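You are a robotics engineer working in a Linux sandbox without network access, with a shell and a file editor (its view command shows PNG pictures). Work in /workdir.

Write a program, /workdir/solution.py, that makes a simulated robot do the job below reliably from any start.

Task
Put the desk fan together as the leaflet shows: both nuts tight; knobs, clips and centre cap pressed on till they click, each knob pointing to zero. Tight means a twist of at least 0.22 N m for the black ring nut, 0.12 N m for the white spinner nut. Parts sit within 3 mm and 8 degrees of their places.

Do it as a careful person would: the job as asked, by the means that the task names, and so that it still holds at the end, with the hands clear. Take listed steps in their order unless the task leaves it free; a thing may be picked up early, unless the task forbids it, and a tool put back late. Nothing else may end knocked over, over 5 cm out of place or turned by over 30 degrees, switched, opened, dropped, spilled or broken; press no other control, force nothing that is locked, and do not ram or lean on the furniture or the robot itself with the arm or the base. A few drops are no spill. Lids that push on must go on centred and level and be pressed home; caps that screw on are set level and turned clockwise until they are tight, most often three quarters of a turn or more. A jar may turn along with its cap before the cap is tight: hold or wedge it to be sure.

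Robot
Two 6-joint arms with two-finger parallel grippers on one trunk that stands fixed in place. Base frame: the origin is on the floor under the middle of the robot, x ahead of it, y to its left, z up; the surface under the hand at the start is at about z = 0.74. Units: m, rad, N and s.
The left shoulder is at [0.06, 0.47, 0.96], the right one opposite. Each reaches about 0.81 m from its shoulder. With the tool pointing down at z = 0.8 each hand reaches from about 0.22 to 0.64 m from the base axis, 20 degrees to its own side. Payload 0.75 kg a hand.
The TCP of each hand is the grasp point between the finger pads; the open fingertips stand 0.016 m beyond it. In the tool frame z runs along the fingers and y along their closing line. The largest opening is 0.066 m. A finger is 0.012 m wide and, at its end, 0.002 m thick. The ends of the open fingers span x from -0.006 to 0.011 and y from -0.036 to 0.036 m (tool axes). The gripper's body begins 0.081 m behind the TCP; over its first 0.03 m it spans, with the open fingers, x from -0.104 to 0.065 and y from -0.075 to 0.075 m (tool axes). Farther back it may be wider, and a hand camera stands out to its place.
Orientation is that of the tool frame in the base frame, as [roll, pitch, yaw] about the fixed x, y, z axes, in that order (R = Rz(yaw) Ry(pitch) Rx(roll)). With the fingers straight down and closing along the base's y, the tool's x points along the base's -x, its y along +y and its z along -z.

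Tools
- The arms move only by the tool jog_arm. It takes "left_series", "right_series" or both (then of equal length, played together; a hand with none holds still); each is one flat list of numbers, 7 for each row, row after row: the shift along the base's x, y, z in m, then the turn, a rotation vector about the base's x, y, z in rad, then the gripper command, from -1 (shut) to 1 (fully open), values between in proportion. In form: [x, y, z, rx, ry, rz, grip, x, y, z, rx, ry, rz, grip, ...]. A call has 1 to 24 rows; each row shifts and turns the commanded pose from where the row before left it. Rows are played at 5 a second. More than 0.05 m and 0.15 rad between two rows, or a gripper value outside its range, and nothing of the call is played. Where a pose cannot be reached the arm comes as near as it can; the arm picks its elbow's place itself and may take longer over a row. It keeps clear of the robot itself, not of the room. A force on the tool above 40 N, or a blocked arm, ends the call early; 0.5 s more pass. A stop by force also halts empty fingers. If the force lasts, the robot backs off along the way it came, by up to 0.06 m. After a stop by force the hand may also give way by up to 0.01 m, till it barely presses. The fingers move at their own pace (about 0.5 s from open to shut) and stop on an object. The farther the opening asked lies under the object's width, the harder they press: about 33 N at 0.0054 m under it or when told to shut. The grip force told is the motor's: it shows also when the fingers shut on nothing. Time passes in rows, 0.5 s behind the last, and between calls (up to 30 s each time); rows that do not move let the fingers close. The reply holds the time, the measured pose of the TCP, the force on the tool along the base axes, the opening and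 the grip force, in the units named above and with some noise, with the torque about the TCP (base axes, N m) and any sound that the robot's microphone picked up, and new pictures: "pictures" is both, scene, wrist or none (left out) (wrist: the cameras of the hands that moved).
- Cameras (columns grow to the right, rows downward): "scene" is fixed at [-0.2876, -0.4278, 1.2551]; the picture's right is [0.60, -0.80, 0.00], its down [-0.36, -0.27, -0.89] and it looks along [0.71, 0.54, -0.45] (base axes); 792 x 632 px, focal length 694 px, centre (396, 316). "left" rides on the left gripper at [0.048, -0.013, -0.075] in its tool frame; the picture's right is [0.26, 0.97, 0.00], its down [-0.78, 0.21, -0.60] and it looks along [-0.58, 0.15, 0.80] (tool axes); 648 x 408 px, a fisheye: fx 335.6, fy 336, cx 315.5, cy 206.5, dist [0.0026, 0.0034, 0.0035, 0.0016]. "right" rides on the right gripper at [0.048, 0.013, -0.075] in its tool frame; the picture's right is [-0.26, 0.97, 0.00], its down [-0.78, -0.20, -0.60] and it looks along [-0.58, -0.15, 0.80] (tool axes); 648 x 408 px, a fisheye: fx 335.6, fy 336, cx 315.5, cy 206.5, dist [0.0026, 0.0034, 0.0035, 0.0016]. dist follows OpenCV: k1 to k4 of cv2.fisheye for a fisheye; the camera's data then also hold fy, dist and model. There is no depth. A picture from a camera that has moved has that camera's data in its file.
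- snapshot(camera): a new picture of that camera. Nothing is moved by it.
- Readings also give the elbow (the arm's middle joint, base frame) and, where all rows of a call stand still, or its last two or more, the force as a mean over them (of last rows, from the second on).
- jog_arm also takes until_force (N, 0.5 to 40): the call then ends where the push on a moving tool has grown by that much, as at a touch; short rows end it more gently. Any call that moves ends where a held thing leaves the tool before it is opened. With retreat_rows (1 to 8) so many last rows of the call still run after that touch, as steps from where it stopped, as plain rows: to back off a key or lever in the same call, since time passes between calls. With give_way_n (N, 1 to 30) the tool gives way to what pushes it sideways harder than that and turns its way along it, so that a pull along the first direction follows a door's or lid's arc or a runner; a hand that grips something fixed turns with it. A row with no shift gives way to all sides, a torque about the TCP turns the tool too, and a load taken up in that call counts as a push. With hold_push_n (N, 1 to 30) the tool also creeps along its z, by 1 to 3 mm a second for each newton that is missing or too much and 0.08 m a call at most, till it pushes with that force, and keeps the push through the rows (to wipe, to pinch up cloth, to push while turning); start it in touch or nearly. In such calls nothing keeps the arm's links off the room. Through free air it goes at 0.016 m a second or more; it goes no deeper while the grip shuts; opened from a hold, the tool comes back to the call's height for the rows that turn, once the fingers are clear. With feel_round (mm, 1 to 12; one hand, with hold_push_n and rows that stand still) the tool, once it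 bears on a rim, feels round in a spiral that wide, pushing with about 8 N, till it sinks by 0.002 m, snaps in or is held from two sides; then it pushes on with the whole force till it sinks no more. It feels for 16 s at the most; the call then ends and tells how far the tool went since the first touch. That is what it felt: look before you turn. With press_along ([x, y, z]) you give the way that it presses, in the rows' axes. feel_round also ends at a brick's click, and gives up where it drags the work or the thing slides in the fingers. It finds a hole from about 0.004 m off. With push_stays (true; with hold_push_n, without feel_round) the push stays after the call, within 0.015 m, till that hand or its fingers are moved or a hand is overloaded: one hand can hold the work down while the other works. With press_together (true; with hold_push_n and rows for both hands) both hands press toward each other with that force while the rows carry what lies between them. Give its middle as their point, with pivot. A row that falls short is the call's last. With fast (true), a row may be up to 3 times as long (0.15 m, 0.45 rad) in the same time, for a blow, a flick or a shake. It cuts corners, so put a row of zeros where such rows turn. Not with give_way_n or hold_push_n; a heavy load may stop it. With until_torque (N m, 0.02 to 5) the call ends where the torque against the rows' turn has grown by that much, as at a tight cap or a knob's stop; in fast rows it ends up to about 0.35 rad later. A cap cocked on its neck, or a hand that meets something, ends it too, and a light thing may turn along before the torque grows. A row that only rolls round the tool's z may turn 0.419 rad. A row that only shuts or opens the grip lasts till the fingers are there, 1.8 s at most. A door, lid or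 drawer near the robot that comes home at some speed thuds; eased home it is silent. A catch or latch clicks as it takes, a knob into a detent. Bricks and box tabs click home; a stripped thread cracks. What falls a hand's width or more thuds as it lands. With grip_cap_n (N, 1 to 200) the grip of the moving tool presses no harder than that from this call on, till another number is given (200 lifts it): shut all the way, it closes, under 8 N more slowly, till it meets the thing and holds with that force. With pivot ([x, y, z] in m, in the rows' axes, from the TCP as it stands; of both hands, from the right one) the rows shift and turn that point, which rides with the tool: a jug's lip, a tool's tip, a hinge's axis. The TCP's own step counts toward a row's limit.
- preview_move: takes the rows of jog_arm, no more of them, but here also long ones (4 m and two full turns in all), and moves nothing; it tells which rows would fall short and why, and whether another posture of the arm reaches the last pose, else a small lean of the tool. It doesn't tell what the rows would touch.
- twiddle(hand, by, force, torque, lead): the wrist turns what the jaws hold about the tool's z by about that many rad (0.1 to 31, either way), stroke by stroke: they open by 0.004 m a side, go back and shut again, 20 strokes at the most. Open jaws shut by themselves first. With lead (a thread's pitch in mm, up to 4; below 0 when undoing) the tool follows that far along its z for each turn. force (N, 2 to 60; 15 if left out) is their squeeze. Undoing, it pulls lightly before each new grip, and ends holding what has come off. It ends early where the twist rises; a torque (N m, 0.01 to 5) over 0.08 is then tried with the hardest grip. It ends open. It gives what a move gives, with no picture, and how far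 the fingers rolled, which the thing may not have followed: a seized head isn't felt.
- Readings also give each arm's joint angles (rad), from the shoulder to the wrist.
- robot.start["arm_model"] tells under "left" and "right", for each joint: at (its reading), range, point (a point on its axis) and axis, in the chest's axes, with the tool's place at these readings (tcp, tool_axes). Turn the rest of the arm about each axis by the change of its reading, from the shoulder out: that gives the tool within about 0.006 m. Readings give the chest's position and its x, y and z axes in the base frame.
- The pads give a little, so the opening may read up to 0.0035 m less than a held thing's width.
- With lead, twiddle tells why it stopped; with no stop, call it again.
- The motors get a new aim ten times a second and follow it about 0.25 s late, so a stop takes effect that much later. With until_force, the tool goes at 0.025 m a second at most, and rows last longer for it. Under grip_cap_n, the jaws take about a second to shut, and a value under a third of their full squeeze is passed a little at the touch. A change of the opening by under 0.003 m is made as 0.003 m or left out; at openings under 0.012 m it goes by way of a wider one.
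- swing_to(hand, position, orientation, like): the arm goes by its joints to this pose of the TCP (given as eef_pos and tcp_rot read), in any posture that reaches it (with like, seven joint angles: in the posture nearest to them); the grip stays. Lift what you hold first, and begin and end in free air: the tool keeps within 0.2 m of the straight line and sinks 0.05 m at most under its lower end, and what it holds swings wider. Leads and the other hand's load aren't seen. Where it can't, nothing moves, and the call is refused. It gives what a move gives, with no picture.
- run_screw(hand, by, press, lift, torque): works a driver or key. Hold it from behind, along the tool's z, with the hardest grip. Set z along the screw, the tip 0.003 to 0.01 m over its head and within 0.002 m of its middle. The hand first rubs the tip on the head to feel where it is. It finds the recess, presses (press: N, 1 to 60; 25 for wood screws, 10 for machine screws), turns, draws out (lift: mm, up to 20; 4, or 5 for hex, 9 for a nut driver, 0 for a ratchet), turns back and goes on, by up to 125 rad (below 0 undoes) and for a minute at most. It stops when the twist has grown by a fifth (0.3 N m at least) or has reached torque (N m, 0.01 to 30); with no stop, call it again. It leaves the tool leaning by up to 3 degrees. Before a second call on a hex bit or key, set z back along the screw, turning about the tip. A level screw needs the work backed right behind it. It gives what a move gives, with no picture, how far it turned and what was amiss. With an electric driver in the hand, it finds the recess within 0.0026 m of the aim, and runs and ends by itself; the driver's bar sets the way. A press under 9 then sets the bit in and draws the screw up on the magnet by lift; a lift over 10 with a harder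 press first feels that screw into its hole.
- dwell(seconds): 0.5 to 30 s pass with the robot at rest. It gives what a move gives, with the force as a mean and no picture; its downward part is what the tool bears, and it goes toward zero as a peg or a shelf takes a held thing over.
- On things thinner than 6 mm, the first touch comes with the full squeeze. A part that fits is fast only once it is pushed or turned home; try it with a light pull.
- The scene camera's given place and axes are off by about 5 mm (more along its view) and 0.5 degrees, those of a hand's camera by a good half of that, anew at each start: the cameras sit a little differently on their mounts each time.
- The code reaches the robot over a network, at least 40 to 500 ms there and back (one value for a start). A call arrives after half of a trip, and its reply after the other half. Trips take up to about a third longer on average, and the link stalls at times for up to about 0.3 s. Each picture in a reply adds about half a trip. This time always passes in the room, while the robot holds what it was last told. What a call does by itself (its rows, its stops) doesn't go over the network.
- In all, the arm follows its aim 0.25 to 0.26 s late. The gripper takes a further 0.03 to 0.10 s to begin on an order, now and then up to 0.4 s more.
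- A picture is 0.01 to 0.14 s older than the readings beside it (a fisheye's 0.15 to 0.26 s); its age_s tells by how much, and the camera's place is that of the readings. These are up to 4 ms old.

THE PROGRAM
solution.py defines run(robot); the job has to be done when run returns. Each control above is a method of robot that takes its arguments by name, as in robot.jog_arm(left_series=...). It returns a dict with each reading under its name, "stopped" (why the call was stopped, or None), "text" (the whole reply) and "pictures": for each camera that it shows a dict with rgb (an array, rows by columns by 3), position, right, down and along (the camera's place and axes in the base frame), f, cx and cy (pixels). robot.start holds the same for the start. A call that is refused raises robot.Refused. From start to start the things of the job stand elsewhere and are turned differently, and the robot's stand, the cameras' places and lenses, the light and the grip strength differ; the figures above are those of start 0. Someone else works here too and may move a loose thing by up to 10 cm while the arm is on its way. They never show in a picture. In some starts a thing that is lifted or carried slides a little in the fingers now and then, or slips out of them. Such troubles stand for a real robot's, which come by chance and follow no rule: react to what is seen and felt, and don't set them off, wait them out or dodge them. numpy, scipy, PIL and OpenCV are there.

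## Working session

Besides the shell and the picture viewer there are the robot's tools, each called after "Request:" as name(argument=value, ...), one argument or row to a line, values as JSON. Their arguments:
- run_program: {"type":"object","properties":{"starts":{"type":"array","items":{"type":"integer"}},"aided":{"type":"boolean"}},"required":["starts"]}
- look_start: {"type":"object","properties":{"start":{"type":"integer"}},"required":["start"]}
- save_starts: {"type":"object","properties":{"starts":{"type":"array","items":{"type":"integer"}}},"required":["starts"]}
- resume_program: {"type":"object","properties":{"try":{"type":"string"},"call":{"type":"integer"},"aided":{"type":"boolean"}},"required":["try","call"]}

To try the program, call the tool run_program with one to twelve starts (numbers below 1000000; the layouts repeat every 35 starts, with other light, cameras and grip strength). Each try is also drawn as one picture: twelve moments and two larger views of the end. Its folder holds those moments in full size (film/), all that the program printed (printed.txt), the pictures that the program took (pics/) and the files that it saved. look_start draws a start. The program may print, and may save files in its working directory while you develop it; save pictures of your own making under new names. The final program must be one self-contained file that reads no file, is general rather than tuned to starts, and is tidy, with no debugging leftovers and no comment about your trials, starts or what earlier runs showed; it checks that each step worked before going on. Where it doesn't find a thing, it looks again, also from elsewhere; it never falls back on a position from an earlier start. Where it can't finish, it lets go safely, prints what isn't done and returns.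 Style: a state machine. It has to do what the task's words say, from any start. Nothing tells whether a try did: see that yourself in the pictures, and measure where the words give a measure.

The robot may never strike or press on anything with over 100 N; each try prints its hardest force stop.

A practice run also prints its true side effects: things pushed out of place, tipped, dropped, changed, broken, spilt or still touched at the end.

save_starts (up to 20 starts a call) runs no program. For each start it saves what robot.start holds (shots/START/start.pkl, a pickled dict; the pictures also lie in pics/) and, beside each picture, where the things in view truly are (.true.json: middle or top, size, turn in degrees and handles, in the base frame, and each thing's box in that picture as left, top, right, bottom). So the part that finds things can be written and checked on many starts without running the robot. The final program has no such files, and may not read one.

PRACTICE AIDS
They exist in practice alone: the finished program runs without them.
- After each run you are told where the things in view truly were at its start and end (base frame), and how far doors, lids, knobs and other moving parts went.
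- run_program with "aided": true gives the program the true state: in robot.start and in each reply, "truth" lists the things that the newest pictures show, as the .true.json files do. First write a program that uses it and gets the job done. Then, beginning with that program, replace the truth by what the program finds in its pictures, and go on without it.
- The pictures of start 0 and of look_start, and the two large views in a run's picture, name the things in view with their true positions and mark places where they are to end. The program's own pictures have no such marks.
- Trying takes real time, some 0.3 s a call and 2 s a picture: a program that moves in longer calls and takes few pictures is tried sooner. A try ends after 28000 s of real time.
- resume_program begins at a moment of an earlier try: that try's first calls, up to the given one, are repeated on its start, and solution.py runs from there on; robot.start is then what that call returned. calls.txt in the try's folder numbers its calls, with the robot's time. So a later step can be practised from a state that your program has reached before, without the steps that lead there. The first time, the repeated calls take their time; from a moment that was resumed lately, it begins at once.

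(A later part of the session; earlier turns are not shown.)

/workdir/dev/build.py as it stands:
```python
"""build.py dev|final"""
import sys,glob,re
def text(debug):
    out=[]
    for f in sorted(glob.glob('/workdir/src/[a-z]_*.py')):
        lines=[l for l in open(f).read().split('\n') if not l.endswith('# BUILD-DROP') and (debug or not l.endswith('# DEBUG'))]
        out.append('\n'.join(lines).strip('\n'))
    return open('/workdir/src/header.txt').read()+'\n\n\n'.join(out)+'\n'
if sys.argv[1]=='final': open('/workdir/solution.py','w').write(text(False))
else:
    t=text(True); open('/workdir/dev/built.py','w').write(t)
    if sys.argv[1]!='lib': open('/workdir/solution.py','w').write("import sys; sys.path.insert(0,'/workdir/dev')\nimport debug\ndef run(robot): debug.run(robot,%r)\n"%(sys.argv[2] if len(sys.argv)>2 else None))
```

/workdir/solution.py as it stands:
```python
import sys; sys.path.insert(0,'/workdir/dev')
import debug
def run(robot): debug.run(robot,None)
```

```bash
cd /workdir && diff -r src /tmp/src_060 -x __pycache__ && echo same; python dev/build.py final && wc solution.py && python -c "import solution" && sed -n 1,560p solution.py
```

```text
same
  2451  15694 125850 solution.py
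"""Puts the desk fan together as its leaflet shows.

The hands' cameras survey the table, the stand is slid to where both arms reach it, and the parts
go on in the leaflet's order: knobs, white guard, ring nut, spacer, propeller, spinner nut, teal
guard, clips, centre cap.  Each part is lined up by fitting its edges and the fan's to pictures.
The state machine is the class Job at the end of this file.
"""
import copy
import math

import cv2
import numpy as np
from scipy.optimize import least_squares
from scipy.spatial import ConvexHull
from scipy.spatial.transform import Rotation

cv2.setNumThreads(1)

# ----------------------------------------------------------------------------------------------
# Rigid motions.  A pose is a 4 x 4 matrix; lengths are in metres, angles in radians.
# ----------------------------------------------------------------------------------------------

MM = 1e-3
DEG = math.pi / 180
UP = np.array([0.0, 0.0, 1.0])
norm = np.linalg.norm


def unit(v):
    return np.asarray(v, float) / max(norm(v), 1e-12)


def wrap(angle, period=2 * math.pi):
    return (angle + period / 2) % period - period / 2


def heading(v):
    return math.atan2(v[1], v[0])


def along(angle):
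    return np.array([math.cos(angle), math.sin(angle), 0.0])


def turn(rotvec):
    return cv2.Rodrigues(np.array(rotvec, float))[0]


def turn_of(rotation):
    return Rotation.from_matrix(rotation).as_rotvec()


def rot_y(angle):
    c, s = math.cos(angle), math.sin(angle)
    return np.array([[c, 0, s], [0, 1, 0], [-s, 0, c]])


def rot_z(angle):
    c, s = math.cos(angle), math.sin(angle)
    return np.array([[c, -s, 0], [s, c, 0], [0, 0, 1]])


def turn_between(a, b):
    """The shortest turn that takes direction a to direction b."""
    axis = np.cross(a, b)
    return turn(unit(axis) * math.atan2(norm(axis), np.dot(a, b)))


def angle_between(a, b):
    return math.atan2(norm(np.cross(a, b)), np.dot(a, b))


def pose(position=(0, 0, 0), rotation=None):
    result = np.eye(4)
    result[:3, 3] = position
    if rotation is not None:
        result[:3, :3] = rotation
    return result


def inverse(p):
    return pose(-p[:3, :3].T @ p[:3, 3], p[:3, :3].T)


def apply(p, points):
    return np.asarray(points, float) @ p[:3, :3].T + p[:3, 3]


def nudged(p, step):
    """The pose shifted by step[:3] and turned about its own origin by step[3:]."""
    return pose(p[:3, 3] + step[:3], turn(step[3:]) @ p[:3, :3])


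def difference(p, q):
    """The step that nudges q to p."""
    return np.r_[p[:3, 3] - q[:3, 3], turn_of(p[:3, :3] @ q[:3, :3].T)]


def raised(p, height):
    return pose(height * UP) @ p


def tilt_of(p):
    return math.acos(np.clip(p[2, 2], -1, 1))


def yaw_of(p):
    return math.atan2(p[1, 0] - p[0, 1], p[0, 0] + p[1, 1])


# ----------------------------------------------------------------------------------------------
# Shapes: a body is a list of solids, each a rounded rectangle drawn out along its own z.
# ----------------------------------------------------------------------------------------------

# What lies on the inner side of an edge.  ANY marks a crease, where either side may be lighter.
ANY, LIGHT, DARK, TEAL, WARM = range(5)


def rounded_outline(a, b, radius, count):
    """Points and outward normals, evenly spread round a rounded rectangle of half sides a, b."""
    core = np.array([a - radius, b - radius])
    arc = radius * math.pi / 2
    lengths = np.array([2 * core[1], arc, 2 * core[0], arc] * 2)
    ends = np.r_[0, np.cumsum(lengths)]
    way = (np.arange(count) + 0.5) / count * ends[-1]
    angle = np.interp(way, ends, np.repeat(np.arange(5), 2)[:9] * math.pi / 2)
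    corners = core * [[1, -1], [1, 1], [1, 1], [-1, 1], [-1, 1], [-1, -1], [-1, -1], [1, -1], [1, -1]]
    normals = np.c_[np.cos(angle), np.sin(angle)]
    centres = np.c_[np.interp(way, ends, corners[:, 0]), np.interp(way, ends, corners[:, 1])]
    return centres + radius * normals, normals


def lifted(flat, z):
    return np.c_[flat, np.full(len(flat), z)]


class Solid:
    """Sizes are given in millimetres.  `shows` names the edges that can be seen in a picture:
    t top outline, c its near part (a crease), b bottom outline, s sides, h top of the hole.
    One that is not solid is a painted mark.  A chamfer rises above the top."""

    def __init__(self, outline, z, look=LIGHT, shows="tcbs", at=None, hole=None, pitch=2.5, solid=True, chamfer=0.0):
        self.outline = np.resize(np.array(outline, float), 3) * MM
        self.hole = None if hole is None else np.resize(np.array(hole, float), 3) * MM
        self.z, self.chamfer = np.array(z, float) * MM, chamfer * MM
        self.look, self.shows, self.solid = look, shows, solid
        self.at = np.eye(4) if at is None else at
        self.to_local = inverse(self.at)
        a, b, radius = self.outline
        count = 4 * max(3, round((4 * (a + b) - 1.72 * radius) / (4 * pitch * MM)))
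        self.rim = rounded_outline(a, b, radius, count)
        self.bore = None if hole is None else rounded_outline(*self.hole, count)
        steps = max(2, round((z[1] - z[0]) / pitch))
        self.heights = np.interp((np.arange(steps) + 0.5) / steps, [0, 1], self.z)

    def edges(self, eye):
        """Points, tangents, outward directions, looks and visibility of the edges seen from eye."""
        eye = apply(self.to_local, eye)
        flat, normal = self.rim
        facing = np.einsum("ij,ij->i", eye[:2] - flat, normal)
        near, tangent = facing > 0, lifted(normal[:, ::-1] * [-1, 1], 0)
        rows = []
        for z, sense, name in ((self.z[1], 1, "t"), (self.z[0], -1, "b")):
            if name in self.shows:
                face_seen = (eye[2] - z) * sense > 0
                crease = near & face_seen & self.solid
                seen = (near & self.solid | face_seen) & (~crease | ("c" in self.shows))
                inset = self.chamfer * (sense > 0) * (facing + eye[2] - z < 0)
                rows.append((lifted(flat, z) + inset[:, None] * lifted(-normal, 1), tangent, lifted(normal, sense),
                             np.where(crease, ANY, self.look), seen))
        if "s" in self.shows:
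            for side in (1, -1):
                foot, outward = self.contour(eye, side)
                count = len(self.heights)
                rows.append((np.c_[np.tile(foot, (count, 1)), self.heights], np.tile(UP, (count, 1)),
                             np.tile(np.r_[outward, 0], (count, 1)), np.full(count, self.look),
                             np.ones(count, bool)))
        if "h" in self.shows:
            flat, normal = self.bore
            far = np.einsum("ij,ij->i", eye[:2] - flat, normal) < 0
            rows.append((lifted(flat, self.z[1]), lifted(normal[:, ::-1] * [-1, 1], 0), lifted(-normal, 1),
                         np.full(len(flat), ANY), (~far | ("c" in self.shows)) & (eye[2] > self.z[1])))
        points, tangents, outward, looks, seen = (np.concatenate(column) for column in zip(*rows))
        rotation = self.at[:3, :3].T
        return apply(self.at, points), tangents @ rotation, outward @ rotation, looks, seen

    def contour(self, eye, side):
        """Where a ray from the eye grazes the side wall, and the wall's normal there."""
        radius = self.outline[2]
        corners = (self.outline[:2] - radius) * np.array([[1, 1], [1, -1], [-1, 1], [-1, -1]])
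        offset = corners - eye[:2]
        ahead = heading(-eye)
        grazing = (side * wrap(np.arctan2(offset[:, 1], offset[:, 0]) - ahead)
                   + np.arcsin(np.minimum(1, radius / np.maximum(norm(offset, axis=1), 1e-9))))
        best = np.argmax(grazing)
        outward = along(ahead + side * (grazing[best] + math.pi / 2))[:2]
        return corners[best] + radius * outward, outward

    def hides(self, points, eye, margin):
        """Which points lie behind this solid, grown by the margin, as seen from the eye."""
        points, eye = apply(self.to_local, points), apply(self.to_local, eye)
        ray = eye - points
        rise = np.where(np.abs(ray[:, 2]) < 1e-9, 1e-9, ray[:, 2])
        low, high = (self.z[0] - margin - points[:, 2]) / rise, (self.z[1] + margin - points[:, 2]) / rise
        enter, leave = np.maximum(np.minimum(low, high), 0), np.minimum(np.maximum(low, high), 1)
        first = points[:, :2] + ray[:, :2] * enter[:, None]
        last = points[:, :2] + ray[:, :2] * leave[:, None]
        core, radius = self.outline[:2] - self.outline[2], self.outline[2] + margin
        hit = enter < leave
        across = ray[:, 1::-1] * [1, -1]
        for axis in (across, -across, first - np.clip(first, -core, core), last - np.clip(last, -core, core)):
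            nearest = np.minimum((first * axis).sum(1), (last * axis).sum(1))
            hit &= nearest <= np.abs(axis) @ core + max(radius, 1e-5) * norm(axis, axis=1)
        if self.hole is not None:
            core, radius = self.hole[:2] - self.hole[2], max(self.hole[2] - margin, 1e-5)
            hit &= np.maximum(norm(first - np.clip(first, -core, core), axis=1),
                              norm(last - np.clip(last, -core, core), axis=1)) > radius
        return hit

    def skin(self, step):
        """Points spread over the solid's surface."""
        a, b, radius = self.outline
        depth = min(a, b) if self.hole is None else a - self.hole[0]
        rings = [(0.0, z) for z in np.linspace(*self.z, 2 + int(np.ptp(self.z) / step))]
        rings += [(inset, self.z[1]) for inset in np.arange(depth - 0.1 * MM, step / 2, -2 * step)]
        return apply(self.at, np.concatenate([
            lifted(rounded_outline(a - inset, b - inset, max(radius - inset, 0), 4 + int(3.5 * (a + b - 2 * inset) / step))[0], z)
            for inset, z in rings]))


class Wire:
    """A straight edge from one point to another, in millimetres, that hides nothing."""

    solid, shows, at = False, "edge", np.eye(4)

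    def __init__(self, first, last, outward, look, count):
        first, last = np.array(first, float) * MM, np.array(last, float) * MM
        shares = (np.arange(count) + 0.7) / (count + 0.4)
        self.rows = (first + shares[:, None] * (last - first), np.tile(unit(last - first), (count, 1)),
                     np.tile(np.array(outward, float), (count, 1)), np.full(count, look), np.ones(count, bool))

    def edges(self, eye):
        points, tangents, outward, looks, seen = self.rows
        rotation = self.at[:3, :3].T
        return apply(self.at, points), tangents @ rotation, outward @ rotation, looks, seen


class Body:
    def __init__(self, solids):
        self.solids = list(solids)

    def __add__(self, other):
        return Body(self.solids + other.solids)

    def moved(self, where):
        solids = [copy.copy(solid) for solid in self.solids]
        for solid in solids:
            solid.at = where @ solid.at
            solid.to_local = inverse(solid.at)
        return Body(solids)

    def all_edges(self, eye):
        rows = [solid.edges(eye) for solid in self.solids if solid.shows]
        return [np.concatenate(column) for column in zip(*rows)]

    def hides(self, points, eye, margin):
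        hidden = np.zeros(len(points), bool)
        for solid in self.solids:
            if solid.solid:
                hidden |= solid.hides(points, eye, margin)
        return hidden

    def edges(self, eye):
        """The edges in sight from the eye: points, tangents, outward directions and looks."""
        *columns, seen = self.all_edges(eye)
        seen[seen] = ~self.hides(columns[0][seen], eye, -0.2 * MM)
        return [column[seen] for column in columns]


class Hull:
    """The convex hull of some points."""

    def __init__(self, points):
        self.planes = np.unique(np.round(ConvexHull(points).equations, 5), axis=0)
        self.bounds = np.min(points, 0) - 20 * MM, np.max(points, 0) + 20 * MM

    def distance(self, points):
        """About how far the nearest of these points lies from it, up to two centimetres."""
        for axis in (2, 1, 0):
            points = points[(points[:, axis] > self.bounds[0][axis]) & (points[:, axis] < self.bounds[1][axis])]
        return (self.planes[:, :3] @ points.T + self.planes[:, 3:]).max(0).min(initial=20 * MM)


def placed(x=0.0, y=0.0, z=0.0, rotation=None):
    return pose(np.array([x, y, z], float) * MM, rotation)


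def round_about(degrees):
    return pose(rotation=rot_z(degrees * DEG))


# ----------------------------------------------------------------------------------------------
# Pictures, and the fitting of bodies to their edges.
# ----------------------------------------------------------------------------------------------


class View:
    """One picture with its lens.  Points are given in the camera's frame (right, down, along)."""

    def __init__(self, picture):
        self.smooth = cv2.GaussianBlur(np.asarray(picture["rgb"], np.uint16) * 256, (0, 0), 0.7)
        self.height, self.width = self.smooth.shape[:2]
        axes = np.c_[picture["right"], picture["down"], picture["along"]]
        self.pose = pose(picture["position"], Rotation.from_matrix(axes).as_matrix())
        self.fisheye = picture.get("model") == "fisheye"
        self.focal = np.array([picture["f"], picture.get("fy", picture["f"])], float)
        self.centre = np.array([picture["cx"], picture["cy"]], float) - (0 if self.fisheye else 0.5)
        self.bend = np.r_[np.asarray(picture.get("dist", np.zeros(4)), float)[3::-1], 1]
        self.free = np.ones((self.height, self.width), bool)

    def project(self, points):
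        points = np.asarray(points, float)
        if not self.fisheye:
            return points[..., :2] / np.maximum(points[..., 2:], 1e-6) * self.focal + self.centre
        aside = np.hypot(points[..., :1], points[..., 1:2]) + 1e-12
        angle = np.arctan2(aside, points[..., 2:])
        return points[..., :2] * (angle * np.polyval(self.bend, angle ** 2) / aside) * self.focal + self.centre

    def rays(self, pixels):
        flat = (np.asarray(pixels, float) - self.centre) / self.focal
        bent = np.hypot(flat[..., :1], flat[..., 1:]) + 1e-12
        angle = bent if self.fisheye else np.arctan(bent)
        for _ in range(5 if self.fisheye else 0):
            angle = bent / np.polyval(self.bend, angle ** 2)
        return np.concatenate([flat / bent * np.sin(angle), np.cos(angle)], axis=-1)

    def sees(self, pixels, border=3):
        """Which pixels lie in the picture and are not covered by the hand."""
        column, row = np.round(np.nan_to_num(pixels)).astype(int).T
        inside = (column >= border) & (column < self.width - border) & (row >= border) & (row < self.height - border)
        return inside & self.free[np.clip(row, 0, self.height - 1), np.clip(column, 0, self.width - 1)]

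    def colours(self, pixels):
        pixels = np.asarray(pixels, np.float32)
        grid = pixels.reshape(-1, 1, 2) if pixels.ndim < 3 else pixels.reshape(len(pixels), -1, 2)
        found = cv2.remap(self.smooth, grid, None, cv2.INTER_LINEAR, borderMode=cv2.BORDER_REPLICATE)
        return found.reshape(pixels.shape[:-1] + (3,)) / np.float32(256)


# For each look, the mix of log colours that falls where an edge is crossed from the inside.
FALLING = np.array([[0, 0, 0], [0.2, 0.3, 0.5], [-0.4, -0.4, -0.2], [-1, 0.5, 0.5], [1, 0, -1]], np.float32)


def edge_strength(inner, outer, looks):
    """How strongly the colours on the two sides speak of an edge with that look."""
    mean = (inner + outer).sum(-1) / 6
    strength = norm(inner - outer, axis=-1) / np.sqrt(mean + 12)
    fall = np.einsum("n...c,nc->n...", np.log((inner + 12) / (outer + 12)), FALLING[looks])
    plain = (looks == ANY).reshape((-1,) + (1,) * (fall.ndim - 1))
    return np.where(plain | (fall > 0), strength, 0)


class Outline:
    """The edges of a body as they should lie in a picture.  `blockers` are (body, pose) pairs."""

    def __init__(self, view, body, where, blockers=()):
        points, tangents, outward, looks = body.edges(inverse(where)[:3, 3])
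        points = apply(where, points)
        seen = view.sees(view.project(points))
        for other, other_where in blockers:
            back = inverse(other_where)
            seen[seen] = ~other.hides(apply(back, points[seen]), back[:3, 3], 1.0 * MM)
        self.points, self.looks = points[seen], looks[seen]
        self.pixels = view.project(self.points)
        self.slopes = np.stack([view.project(self.points + 1e-5 * axis) - self.pixels for axis in np.eye(3)], 2) / 1e-5
        tangents, outward = (np.einsum("nij,nj->ni", self.slopes, v[seen] @ where[:3, :3].T) for v in (tangents, outward))
        normals = tangents[:, ::-1] * [1, -1] / np.maximum(norm(tangents, axis=1), 1e-9)[:, None]
        self.normals = normals * np.where((normals * outward).sum(1) < 0, -1, 1)[:, None]

    def __len__(self):
        return len(self.points)

    def profiles(self, view, reach, step=0.5):
        """Offsets along the normals, in pixels, and the edge strength at each."""
        span = round(1 / step)
        offsets = np.arange(-round(reach / step) - span, round(reach / step) + span + 1) * step
        colours = view.colours(self.pixels[:, None] + offsets[:, None] * self.normals[:, None])
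        return offsets[span:-span], edge_strength(colours[:, :-2 * span], colours[:, 2 * span:], self.looks)

    def match(self, view, spread):
        """For each point, how far off the likeliest edge lies along its normal, and how sure that is."""
        offsets, strength = self.profiles(view, 2.5 * spread + 1)
        before, middle, after = strength[:, :-2], strength[:, 1:-1], strength[:, 2:]
        sure = np.where((middle > before) & (middle >= after), middle ** 2 / (middle ** 2 + 1.5), 0)
        best = np.argmax(sure * np.exp(-0.5 * (offsets[1:-1] / (1.5 * spread)) ** 2), axis=1)
        pick = np.arange(len(self)), best
        curve = np.minimum(before[pick] - 2 * middle[pick] + after[pick], -1e-6)
        shift = np.clip(0.5 * (before[pick] - after[pick]) / curve, -1, 1)
        return offsets[1:-1][best] + shift * (offsets[1] - offsets[0]), sure[pick]

    def jacobian(self, origin):
        """How the points move along their normals for a step of the body in the camera's frame."""
        by_shift = np.einsum("ni,nij->nj", self.normals, self.slopes)
        return np.c_[by_shift, np.cross(self.points - origin, by_shift)]


CHANCE = 0.3  # the support that an outline may get from edges which are not its own


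class Fit:
    """A pose in the camera's frame, its covariance, and the share of the edges that bear it out."""

    def __init__(self, where, covariance=None, support=0.0, count=0):
        self.where, self.covariance, self.support, self.count = where, covariance, support, count
        self.merit = (support - CHANCE) * count


def spread_of(shift, twist, axes=None):
    """Covariance of a pose from standard deviations along the given axes."""
    frame = np.kron(np.eye(2), np.eye(3) if axes is None else axes)
    return frame @ np.diag(np.r_[np.resize(shift, 3), np.resize(twist, 3)] ** 2) @ frame.T


def fit_edges(view, body, where, expected, covariance, blockers=(), spreads=(4, 3, 2, 1.5, 1, 0.8, 0.8)):
    """Draw the body's pose onto the picture's edges, held by what is expected of it."""
    prior = np.linalg.inv(covariance)
    fit = Fit(where, covariance)
    for spread in spreads:
        outline = Outline(view, body, where, blockers)
        if len(outline) < 8:
            return Fit(where, covariance)
        offsets, sure = outline.match(view, spread)
        jacobian = outline.jacobian(where[:3, 3])
        wanted = difference(expected, where)
        step = np.zeros(6)
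        for _ in range(4):
            misses = offsets - jacobian @ step
            weights = sure / (1 + (misses / spread) ** 2) ** 2 / max(spread, 1.0) ** 2
            information = jacobian.T @ (jacobian * weights[:, None]) + prior
            step = np.linalg.solve(information, jacobian.T @ (weights * offsets) + prior @ wanted)
        where = nudged(where, step)
        support = float(np.mean(sure * np.exp(-0.5 * (offsets - jacobian @ step) ** 2)))
        fit = Fit(where, np.linalg.inv(information), support, len(outline))
    return fit


def slide(view, body, where, reach, blockers=()):
    """Search the picture round a pose for the best match of the body's outline, by turning the
    camera.  Returns the score and the pose."""
    outline = Outline(view, body, where, blockers)
    if len(outline) < 8:
        return 0.0, where
    chosen = np.unique(np.linspace(0, len(outline) - 1, 160).astype(int))
    stride = max(1.5, reach / 12)
    line = np.arange(-math.ceil(reach / stride), math.ceil(reach / stride) + 1) * stride
    shifts = np.stack(np.meshgrid(line, line), -1).reshape(-1, 2)
    pixels = outline.pixels[chosen, None] + shifts
    across = outline.normals[chosen, None] * (0.6 + 0.6 * stride)
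    strength = edge_strength(view.colours(pixels - across), view.colours(pixels + across), outline.looks[chosen])
    scores = (strength ** 2 / (strength ** 2 + 6)).mean(0)
    best = np.argmax(scores)
    middle = outline.pixels.mean(0)
    swing = turn_between(view.rays(middle), view.rays(middle + shifts[best]))
    return float(scores[best]), pose(rotation=swing) @ where


def sight(view, body, guesses, shift, twist, reach=0.0, blockers=(), tries=3):
    """The best fit near any of the guessed poses, all in the base frame.  Shift and twist say how
    far it may be from its guess, and the reach how far round each guess the picture is searched."""
    back = inverse(view.pose)
    blockers = [(other, back @ where) for other, where in blockers]
    covariance = spread_of(shift, twist, back[:3, :3])
    starts = [(0.0, back @ guess, back @ guess) for guess in guesses]
    if reach:
        pixels = reach * view.focal[0] / norm(starts[0][1][:3, 3])
        starts = [(*slide(view, body, guess, pixels, blockers), guess) for _, _, guess in starts]
        starts = sorted(starts, key=lambda start: -start[0])[:tries]
    fits = [fit_edges(view, body, start, guess, covariance, blockers) for _, start, guess in starts]
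    best = max(fits, key=lambda fit: fit.merit)
    best.pose = view.pose @ best.where
    return best


# ----------------------------------------------------------------------------------------------
# The fingers as the hand's camera sees them.  Millimetres in the tool frame; y counts outward
# from the pad.
# ----------------------------------------------------------------------------------------------

FULL_GAP = 0.066
TIP_X = 2.5
TIP_Z = 16.0
FINGER_HULLS = (
    [(4.8, -0.1, 16), (-4.8, -0.1, 16), (4.8, 2.2, 16), (-4.8, 2.2, 16),
     (17, 4.5, -40), (16.3, 26.2, -40), (-25, 5.5, -40), (-25, 26, -40)],
    [(x, y, z) for y in (5.5, 26) for x, z in ((17, -38), (21, -40.5), (23.5, -46), (23.5, -52), (21.5, -57), (17, -61),
                                               (17, -80), (-29, -80), (-29, -52), (-25, -40))],
)


def finger_points(points, side, gap):
    return (np.array(points, float) + [TIP_X, gap / MM / 2, 0]) * [1, side, 1]


def open_fingers(gap):
    """The outlines of both fingers near their tips."""
    wires = []
    for side in (1, -1):
        near, far, outer, outer_root, far_root = finger_points(
            [(4.82, -0.09, TIP_Z), (-4.82, -0.09, TIP_Z), (4.82, 2.16, TIP_Z), (14.18, 21.86, -30), (-17.8, 3.53, -20)],
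            side, gap)
        wires += [Wire(outer, outer_root, (0, side, 0.3), DARK, 30), Wire(far, far_root, (-1, 0, 0), DARK, 30),
                  Wire(far, near, (0, 0, 1), DARK, 10)]
    return Body(wires)


def mask_fingers(view, mount, gap):
    """Mark the pixels that the fingers cover."""
    covered = np.zeros(view.free.shape, np.uint8)
    shares = np.linspace(0, 1, 7)[:, None, None, None]
    for side in (1, -1):
        for hull in FINGER_HULLS:
            corners = apply(inverse(mount), finger_points(hull, side, gap) * MM)
            pixels = view.project(corners[:, None] * shares + corners * (1 - shares)).reshape(-1, 2)
            cv2.fillConvexPoly(covered, cv2.convexHull(np.round(pixels).astype(np.int32)), 1)
    view.free = cv2.dilate(covered, np.ones((5, 5), np.uint8)) == 0


def fit_mount(view, given, gap):
    """The camera's true place on the hand, from the open fingers in its picture."""
    expected, view.free[:] = inverse(given), True
    covariance = spread_of((3 * MM, 3 * MM, 6 * MM), 0.3 * DEG)
    lever = np.eye(6)
    lever[:3, 3:] = np.cross(np.eye(3), expected[:3, 3]).T
    covariance = lever @ covariance @ lever.T
    starts = [nudged(expected, np.array([0, down, depth, 0, 0, 0]) * MM) for down in (-2, 2) for depth in (-6, 0, 6)]
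    fits = [fit_edges(view, open_fingers(gap), start, expected, covariance, spreads=(10, 8, 6, 4, 3, 2, 1, 0.7, 0.7))
            for start in starts]
    best = max(fits, key=lambda fit: fit.support)
    return inverse(best.where), best.support


# ----------------------------------------------------------------------------------------------
# The parts of the fan.  Each has its origin in the middle of its underside and z along its axis;
# the stand's origin is under the motor's axis, with the knobs toward -y.
# ----------------------------------------------------------------------------------------------

TAB_RADIUS = 84.3
TAB_ANGLES = (45, 135, 225, 315)
KNOB_X, KNOB_Y = 32.0, -66.0


def stand_body():
    solids = [Solid((62.1, 72.1, 22.5), (0, 20.8), shows="tc", at=placed(0, -22), pitch=4),
              Solid((62, 72, 22.4), (1, 18), ANY, "b", placed(0, -22), pitch=8),
              Solid(26.9, (45.9, 87.8)),
              Solid((12.6, 12.6, 0.3), (87.8, 93.1), ANY, "tc"),
              Solid(9.9, (93.1, 106.4), ANY, "tc"),
              Solid(2.8, (106.4, 144), ANY, "ts")]
    for side in (-1, 1):
        solids += [Solid(2.85, (22, 30.5), ANY, "s", placed(side * KNOB_X, KNOB_Y), pitch=1.5),
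```

```bash
cd /workdir && sed -n 560,1010p solution.py
```

```text
        solids += [Solid(2.85, (22, 30.5), ANY, "s", placed(side * KNOB_X, KNOB_Y), pitch=1.5),
                   Solid((3.2, 9.9, 0.5), (22, 71.3), ANY, "tcs", placed(side * 31.3, 0), pitch=4),
                   Solid(7.55, (34.6, 39.1), TEAL, "tbs", placed(0, 0, 62.5, rot_y(side * 90 * DEG)))]
        for vent in (rot_z(angle * DEG) for angle in range(0, 360, 20)):
            solids.append(Wire(vent @ (27, side * 1.2, 54), vent @ (27, side * 1.2, 72), vent @ (0, side, 0), DARK, 4))
    return Body(solids)


def white_guard_body():
    solids = [Solid(76.6, (26, 36.3), shows="tcbsh", hole=71.9, pitch=4),
              Solid(27.2, (0, 5.2), shows="tch", hole=(13.2, 13.2, 0.2))]
    for tab in map(round_about, TAB_ANGLES):
        solids += [Solid((9.4, 7, 2), (32, 36.5), shows="t", at=tab @ placed(82.3)),
                   Solid(2.4, (36.5, 48.9), ANY, "ts", tab @ placed(TAB_RADIUS))]
    return Body(solids)


def teal_guard_body():
    solids = [Solid(76.5, (0, 6), TEAL, "bs", hole=72.5, pitch=4),
              Solid(21.7, (30, 33.2), TEAL, "t"),
              Solid(9.8, (33.2, 43.5), ANY, "tc")]
    for tab in map(round_about, TAB_ANGLES):
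        solids += [Solid((9.4, 6.9, 2), (0, 4.7), TEAL, "tb", tab @ placed(82.3)),
                   Solid(3.8, (0, 4.7), ANY, "hc", tab @ placed(TAB_RADIUS), hole=2.8, solid=False)]
    return Body(solids)


def propeller_body():
    blade = np.array([(16.1, -13.6, 3.5), (25.9, -25.4, 2.8), (35.8, -33.4, 2.8), (44.2, -33.5, 3.8),
                      (52.9, -28.6, 5.2), (62.0, -11.5, 8.3), (62.8, 6.1, 10.9), (56.7, 22.2, 13.5),
                      (49.1, 30.4, 14.9), (41.0, 32.5, 16.0), (30.9, 28.3, 16.6), (17.2, 13.9, 15.8)])
    solids = [Solid(15.1, (0, 20), ANY, "tch", hole=3.0, pitch=1.5)]
    for angle in (0, 120, 240):
        corners = blade @ rot_z(angle * DEG).T
        solids += [Wire(a, b, np.cross(b - a, UP), WARM, 4) for a, b in zip(corners, corners[1:])]
    return Body(solids)


def knob_body(look):
    return Body([Solid(13.1, (0, 13.7), look, "tbs", pitch=1.5),
                 Solid((1.2, 5.1, 0.1), (15.9, 16), LIGHT, "t", placed(0, 5.9), pitch=0.8, solid=False)])


def lid_body(radius, height, *marks):
    return Body([Solid(radius, (0, height), ANY, "t", pitch=1.5),
                 Solid(radius, (0, height - 1), ANY, "bs", pitch=1.5), *marks])


def blades():
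    """Plates that stand in for the faces of the propeller's blades."""
    return [Solid((24, 34, 22), (-1, 1), shows="", at=round_about(angle) @ placed(39.5, 0, 9.7, turn_between(UP, unit((0, -0.19, 1)))))
            for angle in (0, 120, 240)]


def hoops(*rings):
    """Thin rings, as (radius, height) pairs, that stand in for a guard's wires."""
    return [Solid(radius, (z - 1, z), hole=radius - 1) for radius, z in rings]


class Kind:
    """A sort of part.  Sizes are given in millimetres.
    tint: the mixes of log colours in which it stands out from what lies round it
    period: the turn in degrees after which it looks the same, 0 if it is round
    hold: the width between the pads, the height of their middle, and of the fingertips
    bulk: solids that take up room and hide what is behind them, but whose edges are not looked for"""

    def __init__(self, name, body, radius, height, tint, hold, period=0, bulk=()):
        self.name, self.body, self.tint, self.period = name, body, np.atleast_2d(np.asarray(tint, np.float32)), period
        self.radius, self.height = radius * MM, height * MM
        self.small = radius < 30
        self.width, self.hold_z, self.tips_z = np.array(hold) * MM
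        solids = [solid for solid in body.solids if solid.solid] + list(bulk)
        self.skin = np.concatenate([solid.skin(5 * MM) for solid in solids]
                                   + [solid.rows[0] for solid in body.solids if isinstance(solid, Wire)])
        self.hull, self.cover = Hull(self.skin), Body(solids)
        self.opening = min(self.width + 14 * MM, FULL_GAP)
        self.release = min(self.width + 10 * MM, FULL_GAP)
        self.hover = max(35 * MM, self.height - self.tips_z + 15 * MM)


BLACK, WHITE, BRIGHT = (-0.4, -0.4, -0.4), (0, 0.6, 2.4), 3 * np.eye(3, dtype=np.float32)
STAND = Kind("stand", stand_body(), 104, 144, BRIGHT, (53.8, 82, 73), 360)
SPEED_KNOB = Kind("speed knob", knob_body(DARK), 13.1, 16, BLACK, (26.2, 10, 5), 360)
TIMER_KNOB = Kind("timer knob", knob_body(WARM), 13.1, 16, (1, -1, 0), (26.2, 10, 5), 360)
WHITE_GUARD = Kind("white guard", white_guard_body(), 92, 49, BRIGHT, (4.2, 33, 29.8), 90,
                   hoops((50, 5), (62, 10), (71, 20)))
RING_NUT = Kind("ring nut", Body([Solid(20.1, (0, 9.8), DARK, "tbsh", hole=11.1, pitch=1.5)]),
                20.1, 10, BLACK, (39.5, 5.5, 2))
SPACER = Kind("spacer", Body([Solid(8.05, (0, 8.3), WARM, "tcbsh", hole=3.0, pitch=1)]),
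              8.05, 8.3, (-0.3, 1.5, -1.2), (16.1, 5, 2.2))
PROPELLER = Kind("propeller", propeller_body(), 63, 20, [(1, -1, 0), (0.5, 0, -0.5)], (30.2, 17.5, 14.5), 120, blades())
SPINNER_NUT = Kind("spinner nut", lid_body(12.1, 13.5), 12.1, 14.5, WHITE, (24.2, 8, 4))
TEAL_GUARD = Kind("teal guard", teal_guard_body(), 92, 44, (-2, 1, 1), (19.6, 39, 35.3), 90,
                  hoops((76, 14), (70, 22), (60, 28), (45, 32), (33, 33)))
CLIP = Kind("clip", Body([Solid(6.25, (0, 11.4), DARK, "tbs", pitch=1, chamfer=1.2)]), 6.35, 12.6, BLACK, (12.7, 8.5, 4.5))
CAP = Kind("centre cap", lid_body(19.1, 12.7, Solid(13.95, (13.9, 14), DARK, "t", pitch=2, solid=False),
                                  Solid(12.15, (13.9, 14), LIGHT, "t", pitch=2, solid=False)),
           19.1, 14, WHITE, (38.2, 8, 4))
# The log colours of the small parts against grey: lightness, redness and blueness.
COLOURS = {**dict.fromkeys((SPEED_KNOB, RING_NUT, CLIP), (-0.95, 0.06, -0.04)), **dict.fromkeys((SPINNER_NUT, CAP), (0.35, 0, -0.03)),
           TIMER_KNOB: (-0.65, 0.85, -0.13), SPACER: (0, 0.14, -0.75)}
KNOBS, NUTS, GUARDS = (SPEED_KNOB, TIMER_KNOB), (RING_NUT, SPINNER_NUT), (WHITE_GUARD, TEAL_GUARD)


class Thing:
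    """One part and where it lies."""

    def __init__(self, kind, where):
        self.kind, self.pose, self.views = kind, where, []

    @property
    def middle(self):
        return apply(self.pose, UP * self.kind.height / 2)

    @property
    def upright(self):
        return tilt_of(self.pose) < 7 * DEG

    @property
    def skin(self):
        return apply(self.pose, self.kind.skin)

    def covers(self, place):
        """Whether the place lies within its outline or right at it, seen from above."""
        if self.kind is STAND:
            return bool(np.all(np.abs(apply(inverse(self.pose), [*place[:2], 0])[:2] / MM - (0, -22)) < (62, 72)))
        radius = {PROPELLER: 20 * MM, WHITE_GUARD: 70 * MM, TEAL_GUARD: 76 * MM}.get(self.kind, self.kind.radius + 4 * MM)
        return norm(self.middle[:2] - place[:2]) < radius


# ----------------------------------------------------------------------------------------------
# One arm: its linkage, what its readings miss, and moves that allow for the joints' friction.
# Joints: waist, shoulder, elbow, forearm roll, wrist pitch, wrist twist.
# ----------------------------------------------------------------------------------------------

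UPPER_ARM, ELBOW_STEP, FOREARM, HAND_LENGTH = 0.3, 0.05955, 0.3, 0.2
ELBOW_REACH, ELBOW_LEAD = math.hypot(UPPER_ARM, ELBOW_STEP), math.atan2(ELBOW_STEP, UPPER_ARM)
JOINT_RANGE = np.array([(-2.6, -1.2, ELBOW_LEAD + 0.29, -2.0, 0.22, -2.95), (2.6, 1.2, 2.75, 2.0, 2.1, 2.95)])
DOWN = np.diag([-1.0, 1.0, -1.0])
WRIST_DROOP = 0.007
USUAL_ERRORS = np.r_[np.zeros(8), 4 * MM]
JOINT_STIFFNESS = np.array([57.0, 240.0, 220.0, 30.0, 37.0, 10.0])
SHOULDER, TWIST = np.eye(6)[[1, 5]]
WRIST_SHAKE = np.outer([0.014, -0.010, 0.006, -0.003, 0], [0, 0, 0, 1, 1, 1])


class Setback(Exception):
    """A step did not go as planned."""


class Lost(Setback):
    """What is known of the table no longer fits what is seen."""


def turns_about(axis, angles):
    first, second = (axis + 1) % 3, (axis + 2) % 3
    result = np.zeros(np.shape(angles) + (3, 3))
    result[..., axis, axis] = 1
    result[..., first, first] = result[..., second, second] = np.cos(angles)
    result[..., second, first], result[..., first, second] = np.sin(angles), -np.sin(angles)
    return result


def linkage(shoulder, joints):
    """The tool's poses and the elbow's places for joint angles."""
    q = np.moveaxis(np.asarray(joints, float), -1, 0)
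    upper = turns_about(2, q[0]) @ turns_about(1, q[1])
    lower = upper @ turns_about(1, q[2])
    elbow = shoulder + upper @ np.array([ELBOW_STEP, 0, UPPER_ARM])
    tool = np.zeros(q[0].shape + (4, 4))
    tool[..., :3, :3] = lower @ turns_about(2, q[3]) @ turns_about(1, q[4]) @ turns_about(2, q[5])
    tool[..., :3, 3] = elbow + lower[..., 2] * FOREARM + tool[..., :3, 2] * HAND_LENGTH
    tool[..., 3, 3] = 1
    return tool, elbow


def joint_angles(shoulder, tool):
    """The joint angles for the tool's poses; the elbow comes out straight beyond the reach."""
    x, y, z = np.moveaxis(tool[..., :3, 3] - tool[..., :3, 2] * HAND_LENGTH - shoulder, -1, 0)
    square = x ** 2 + y ** 2 + z ** 2
    bend = np.arccos(np.clip((square - ELBOW_REACH ** 2 - FOREARM ** 2) / (2 * ELBOW_REACH * FOREARM), -1, 1))
    waist = np.arctan2(y, x)
    slope = np.arctan2(np.hypot(x, y), z) - np.arctan2(FOREARM * np.sin(bend), ELBOW_REACH + FOREARM * np.cos(bend))
    wrist = np.swapaxes(turns_about(2, waist) @ turns_about(1, slope + bend), -1, -2) @ tool[..., :3, :3]
    return np.stack([waist, slope - ELBOW_LEAD, bend + ELBOW_LEAD, np.arctan2(wrist[..., 1, 2], wrist[..., 0, 2]),
                     np.arccos(np.clip(wrist[..., 2, 2], -1, 1)), np.arctan2(wrist[..., 2, 1], -wrist[..., 2, 0])], -1)


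def wrist_droop(joints):
    """How far the hand's weight turns the wrist beyond its readings."""
    slope, roll, pitch = joints[..., 1] + joints[..., 2], joints[..., 3], joints[..., 4]
    droop = np.zeros(np.shape(joints))
    droop[..., 3] = -np.sin(slope) * np.sin(pitch) * np.sin(roll)
    droop[..., 4] = np.sin(slope) * np.cos(pitch) * np.cos(roll) + np.cos(slope) * np.sin(pitch)
    return droop * WRIST_DROOP


def friction_lag(joints):
    """How far each joint's command stands from it after a move toward lesser and greater angles."""
    forearm = FOREARM * math.sin(joints[1] + joints[2])
    reach = ELBOW_REACH * math.sin(joints[1] + ELBOW_LEAD) + forearm
    sag = np.array([0, -39 * reach, -34 * forearm, 0, 0, 0])
    band = np.array([2, max(35 * reach - 2.5, 4), 7, 3, 3.2, 2.4])
    return (sag - band) * 1e-3, (sag + band) * 1e-3


def hand_turn(yaw, lean):
    """Fingers down, the camera looking toward the yaw, and the tips swung that way by the lean."""
    return turns_about(2, yaw) @ turns_about(1, -np.asarray(lean)) @ DOWN


def straight(first, last, count):
    step = difference(last, first)
    return np.array([nudged(first, step * (k + 1) / count) for k in range(count)])


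class Link:
    """The robot, with its latest readings and a count of the parts that it has heard snap on and not pop off."""

    def __init__(self, robot):
        self.robot, self.latest = robot, robot.start
        self.clicks = 0

    def call(self, control, **arguments):
        try:
            reply = getattr(self.robot, control)(**arguments)
        except self.robot.Refused as refusal:
            raise Setback(f"{control} was refused: {refusal}")
        if "left_eef_pos" in reply:
            self.latest = reply
        self.clicks += sum(line.count("snap") - line.count("pop") for line in reply["text"].splitlines() if line.startswith("heard"))
        return reply


class Arm:
    def __init__(self, link, name):
        self.link, self.name = link, name
        self.side = 1 if name == "left" else -1
        start = link.robot.start
        self.shoulder = np.array(start["arm_model"][name]["point"][1]) + np.round(start["chest position"], 3)
        self.errors = USUAL_ERRORS
        self.mount = inverse(self.read_pose()) @ View(start["pictures"][name]).pose
        self.aim = joint_angles(self.shoulder, pose(self.reading("eef_pos") + 7 * MM * UP, DOWN))
        self.opening = FULL_GAP

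    def reading(self, name):
        return np.array(self.link.latest[f"{self.name}_{name}"], float)

    def read_pose(self):
        return pose(self.reading("eef_pos"), Rotation.from_euler("xyz", self.reading("tcp_rot")).as_matrix())

    @property
    def joints(self):
        return joint_angles(self.shoulder, self.read_pose())

    @property
    def neutral(self):
        """The command with which the hand stays where it is and presses on nothing."""
        return self.joints + np.mean(friction_lag(self.joints), 0)

    @property
    def gap(self):
        return float(self.reading("finger_gap"))

    @property
    def grip_command(self):
        return float(np.clip(2 * self.opening / FULL_GAP - 1, -1, 1))

    @property
    def tool(self):
        return self.tool_at(self.joints)

    def tool_at(self, joints, errors=None):
        """Where the tool truly is at these readings."""
        errors = self.errors if errors is None else errors
        return linkage(self.shoulder + errors[6:], joints + errors[:6] + wrist_droop(joints))[0]

    def joints_for(self, tool):
        joints = joint_angles(self.shoulder + self.errors[6:], tool)
        joints = joints - self.errors[:6] - wrist_droop(joints)
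        joints[..., 5] = wrap(joints[..., 5])
        return joints

    def slack(self, joints):
        """How far the joints are from their nearest limit."""
        return np.minimum(joints - JOINT_RANGE[0], JOINT_RANGE[1] - joints).min(-1)

    def rows_to(self, aims, pace):
        """Rows that take the command through these joint angles, at most `pace` metres each."""
        rows, here = [], self.aim
        for aim in aims:
            for count in range(1, 200):
                tools = linkage(self.shoulder, np.linspace(here, aim, count + 1))[0]
                steps = np.array([difference(b, a) for a, b in zip(tools, tools[1:])])
                if norm(steps[:, :3], axis=1).max() <= pace and norm(steps[:, 3:], axis=1).max() <= 0.145:
                    break
            rows += [[*map(float, step), self.grip_command] for step in steps]
            here = aim
        return rows

    def send(self, rows, aim, look=False, **options):
        """Play rows that take the command to the aim.  A stop is a setback unless it was asked for or
        comes from the jolt of the fingers."""
        batches = np.array_split(rows, math.ceil(len(rows) / 24))
        for number, batch in enumerate(batches, 1):
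            pictures = {"pictures": "wrist"} if look and number == len(batches) else {}
            reply = self.link.call("jog_arm", **{f"{self.name}_series": np.ravel(batch).tolist()}, **pictures, **options)
            if reply["stopped"] or "out of reach" in reply["text"]:
                aim = None
            if reply["stopped"]:
                break
        self.aim = self.neutral if aim is None else aim
        if reply["stopped"] and not {"until_torque", "feel_round", "grip_cap_n"} & set(options):
            raise Lost(reply["stopped"])
        return reply

    def play(self, aims, pace=0.04, rest=0, **options):
        """Send the command through joint angles, then rest for so many rows.  The elbow is kept bent."""
        aims = np.array(aims)
        aims[:, 2] = np.maximum(aims[:, 2], JOINT_RANGE[0, 2] - 0.05)
        return self.send(self.rows_to(list(aims) + [aims[-1]] * rest, pace), aims[-1], **options)

    def lead(self, path):
        """Commands that bring the joints along a path although friction holds each one back, and
        the way that each joint goes last."""
        aims, here, ahead, ways = [], self.joints, self.aim - self.joints, np.zeros(6)
        for joints in path:
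            moving = np.abs(joints - here) > 1.2e-3
            ways = np.where(moving, np.sign(joints - here), ways)
            if not aims:
                aims.append(here + np.choose(ways.astype(int) + 1, np.insert(friction_lag(here), 1, ahead, 0)))
            here = np.where(moving, joints, here)
            aims.append(here + np.choose(ways.astype(int) + 1, np.insert(friction_lag(here), 1, ahead, 0)))
        return aims, ways

    def follow(self, path, free=True, **options):
        """Go along a path of joint angles.  Where the hand comes to rest in free air, that tells
        where its command truly stands."""
        aims, ways = self.lead(path)
        reply = self.play(aims, **options)
        if free and options.get("rest"):
            low, high = friction_lag(self.joints)
            ahead = self.aim - self.joints
            self.aim += 0.5 * (np.choose(ways.astype(int) + 1, [low, np.clip(ahead, low, high), high]) - ahead)
        return reply

    def line(self, first, last):
        """Joint angles along a straight move of the tool."""
        step = difference(last, first)
        count = math.ceil(max(norm(step[:3]) / 0.03, norm(step[3:]) / 0.13, 1))
        return list(self.joints_for(straight(first, last, count)))

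    def move(self, target, **options):
        return self.follow(self.line(self.tool, target), **options)

    def rates(self, joints, held):
        """How a frame that rides with the tool moves with each joint."""
        here = self.tool_at(joints) @ held
        return np.array([difference(tool @ held, here) for tool in self.tool_at(joints + 1e-6 * np.eye(6))]).T / 1e-6

    def settle(self, target, held=np.eye(4), tolerance=0.5 * MM, height=1.2 * MM, lever=0.02):
        """Bring a frame that rides with the tool onto the target.  The wrist does the fine part, with
        a dying shake that works off its friction, while the big joints' command stands still."""
        base, moves = self.neutral, 0
        for attempt in range(10):
            miss, leeway = difference(target, self.tool @ held), np.clip(attempt / 4, 1, 2)
            if norm(miss[:2]) > 3.5 * MM or abs(miss[2]) > height * min(1 + attempt / 4, 2) or norm(miss[3:]) > 1.5 * DEG * leeway:
                if moves == 6:
                    break
                self.move(target @ inverse(held), rest=1, pace=0.012)
                base, moves = self.neutral, moves + 1
            elif math.hypot(*miss[:2], miss[5] * lever) > tolerance * leeway:
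                step = np.linalg.solve(self.rates(self.joints, held)[[0, 1, 5], 3:], miss[[0, 1, 5]])
                self.play(np.r_[base[:3], self.neutral[3:] + step] + WRIST_SHAKE, rest=1)
            else:
                break

    def drag(self, *targets):
        """Go on through the targets against a load or friction: the command moves by as much as the hand is short."""
        return self.play([self.aim + self.joints_for(target) - self.joints for target in targets], pace=0.004, rest=1)

    def relax(self, **options):
        """Take the command back to where the hand is, so that it presses on nothing."""
        return self.play([self.neutral], pace=0.01, **options)

    def bear(self, held, force, rest=2):
        """Push straight down with the held frame, with this force beyond the shoulder's friction."""
        joints = self.joints
        load = self.rates(joints, held)[2] * -force / JOINT_STIFFNESS
        return self.play([np.where(SHOULDER, joints + friction_lag(joints)[1], self.neutral) + load], pace=0.005, rest=rest)

    def feel(self, held, push=4, width=3):
        """Feel round for the hole.  The command creeps meanwhile; the load tells where to."""
        reply = self.play([self.aim], rest=1, hold_push_n=push, feel_round=width, press_along=[0, 0, -1])
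        if not reply["stopped"]:
            load = self.rates(self.joints, held)[:3].T @ -self.reading("contact_force") / JOINT_STIFFNESS
            self.aim = self.neutral + load
        return reply

    def roll(self, angle, pace=0.4, rest=1, **options):
        """Turn the last joint alone, by at most `pace` radians a row."""
        count = math.ceil(abs(angle) / pace)
        step = linkage(self.shoulder, self.aim)[0][:3, 2] * angle / max(count, 1)
        rows = [[0, 0, 0, *step, self.grip_command]] * count + [[0] * 6 + [self.grip_command]] * rest
        return self.send(rows, self.aim + TWIST * angle, **options)

    def grip(self, opening, rest=2, **options):
        """Move the fingers.  Their jolt loosens the joints, so the command is put where the hand is."""
        self.opening = opening
        return self.play([self.neutral], rest=rest, **options)

    def view(self, reply):
        view = View(reply["pictures"][self.name])
        view.arm, view.joints, view.gap = self, self.joints, self.gap
        return self.locate(view)

    def locate(self, view):
        view.pose = self.tool_at(view.joints) @ self.mount
        mask_fingers(view, self.mount, view.gap)
        return view

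    def look(self):
        return self.view(self.link.call("snapshot", camera=self.name))


# ----------------------------------------------------------------------------------------------
# Finding things.  Pictures are laid flat onto a map of the table; a part's colour and size tell
# where it may be, and its edges tell how it lies.
# ----------------------------------------------------------------------------------------------

TABLE_Z, BOARD_Z = 0.74, 0.748
BOARD_HALF = np.array([0.175, 0.39])
BOWL = Body([Solid(82, (25, 40))])  # the white guard, taken as opaque
CELL = 2 * MM
MAP = np.stack(np.meshgrid(np.arange(0.16, 0.76, CELL), np.arange(-0.68, 0.68, CELL), indexing="ij"), -1)


def overhead(view, z):
    """The picture's log colours on the map at this height; not a number where it shows nothing."""
    points = lifted(MAP.reshape(-1, 2), z)
    pixels = view.project(apply(inverse(view.pose), points))
    offsets = view.pose[:3, 3] - points
    seen = view.sees(pixels) & (offsets[:, 2] > (0.5 if view.fisheye else 0.2) * norm(offsets, axis=1))
    logs = np.log(view.colours(pixels.reshape(MAP.shape)) + 12)
    logs[~seen.reshape(MAP.shape[:2])] = np.nan
    return logs


def standing_out(logs, kind):
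    """For each cell, in how many directions a small part's tint is stronger inside its outline than outside."""
    tint = cv2.GaussianBlur(logs @ kind.tint[0], (0, 0), 0.6)
```

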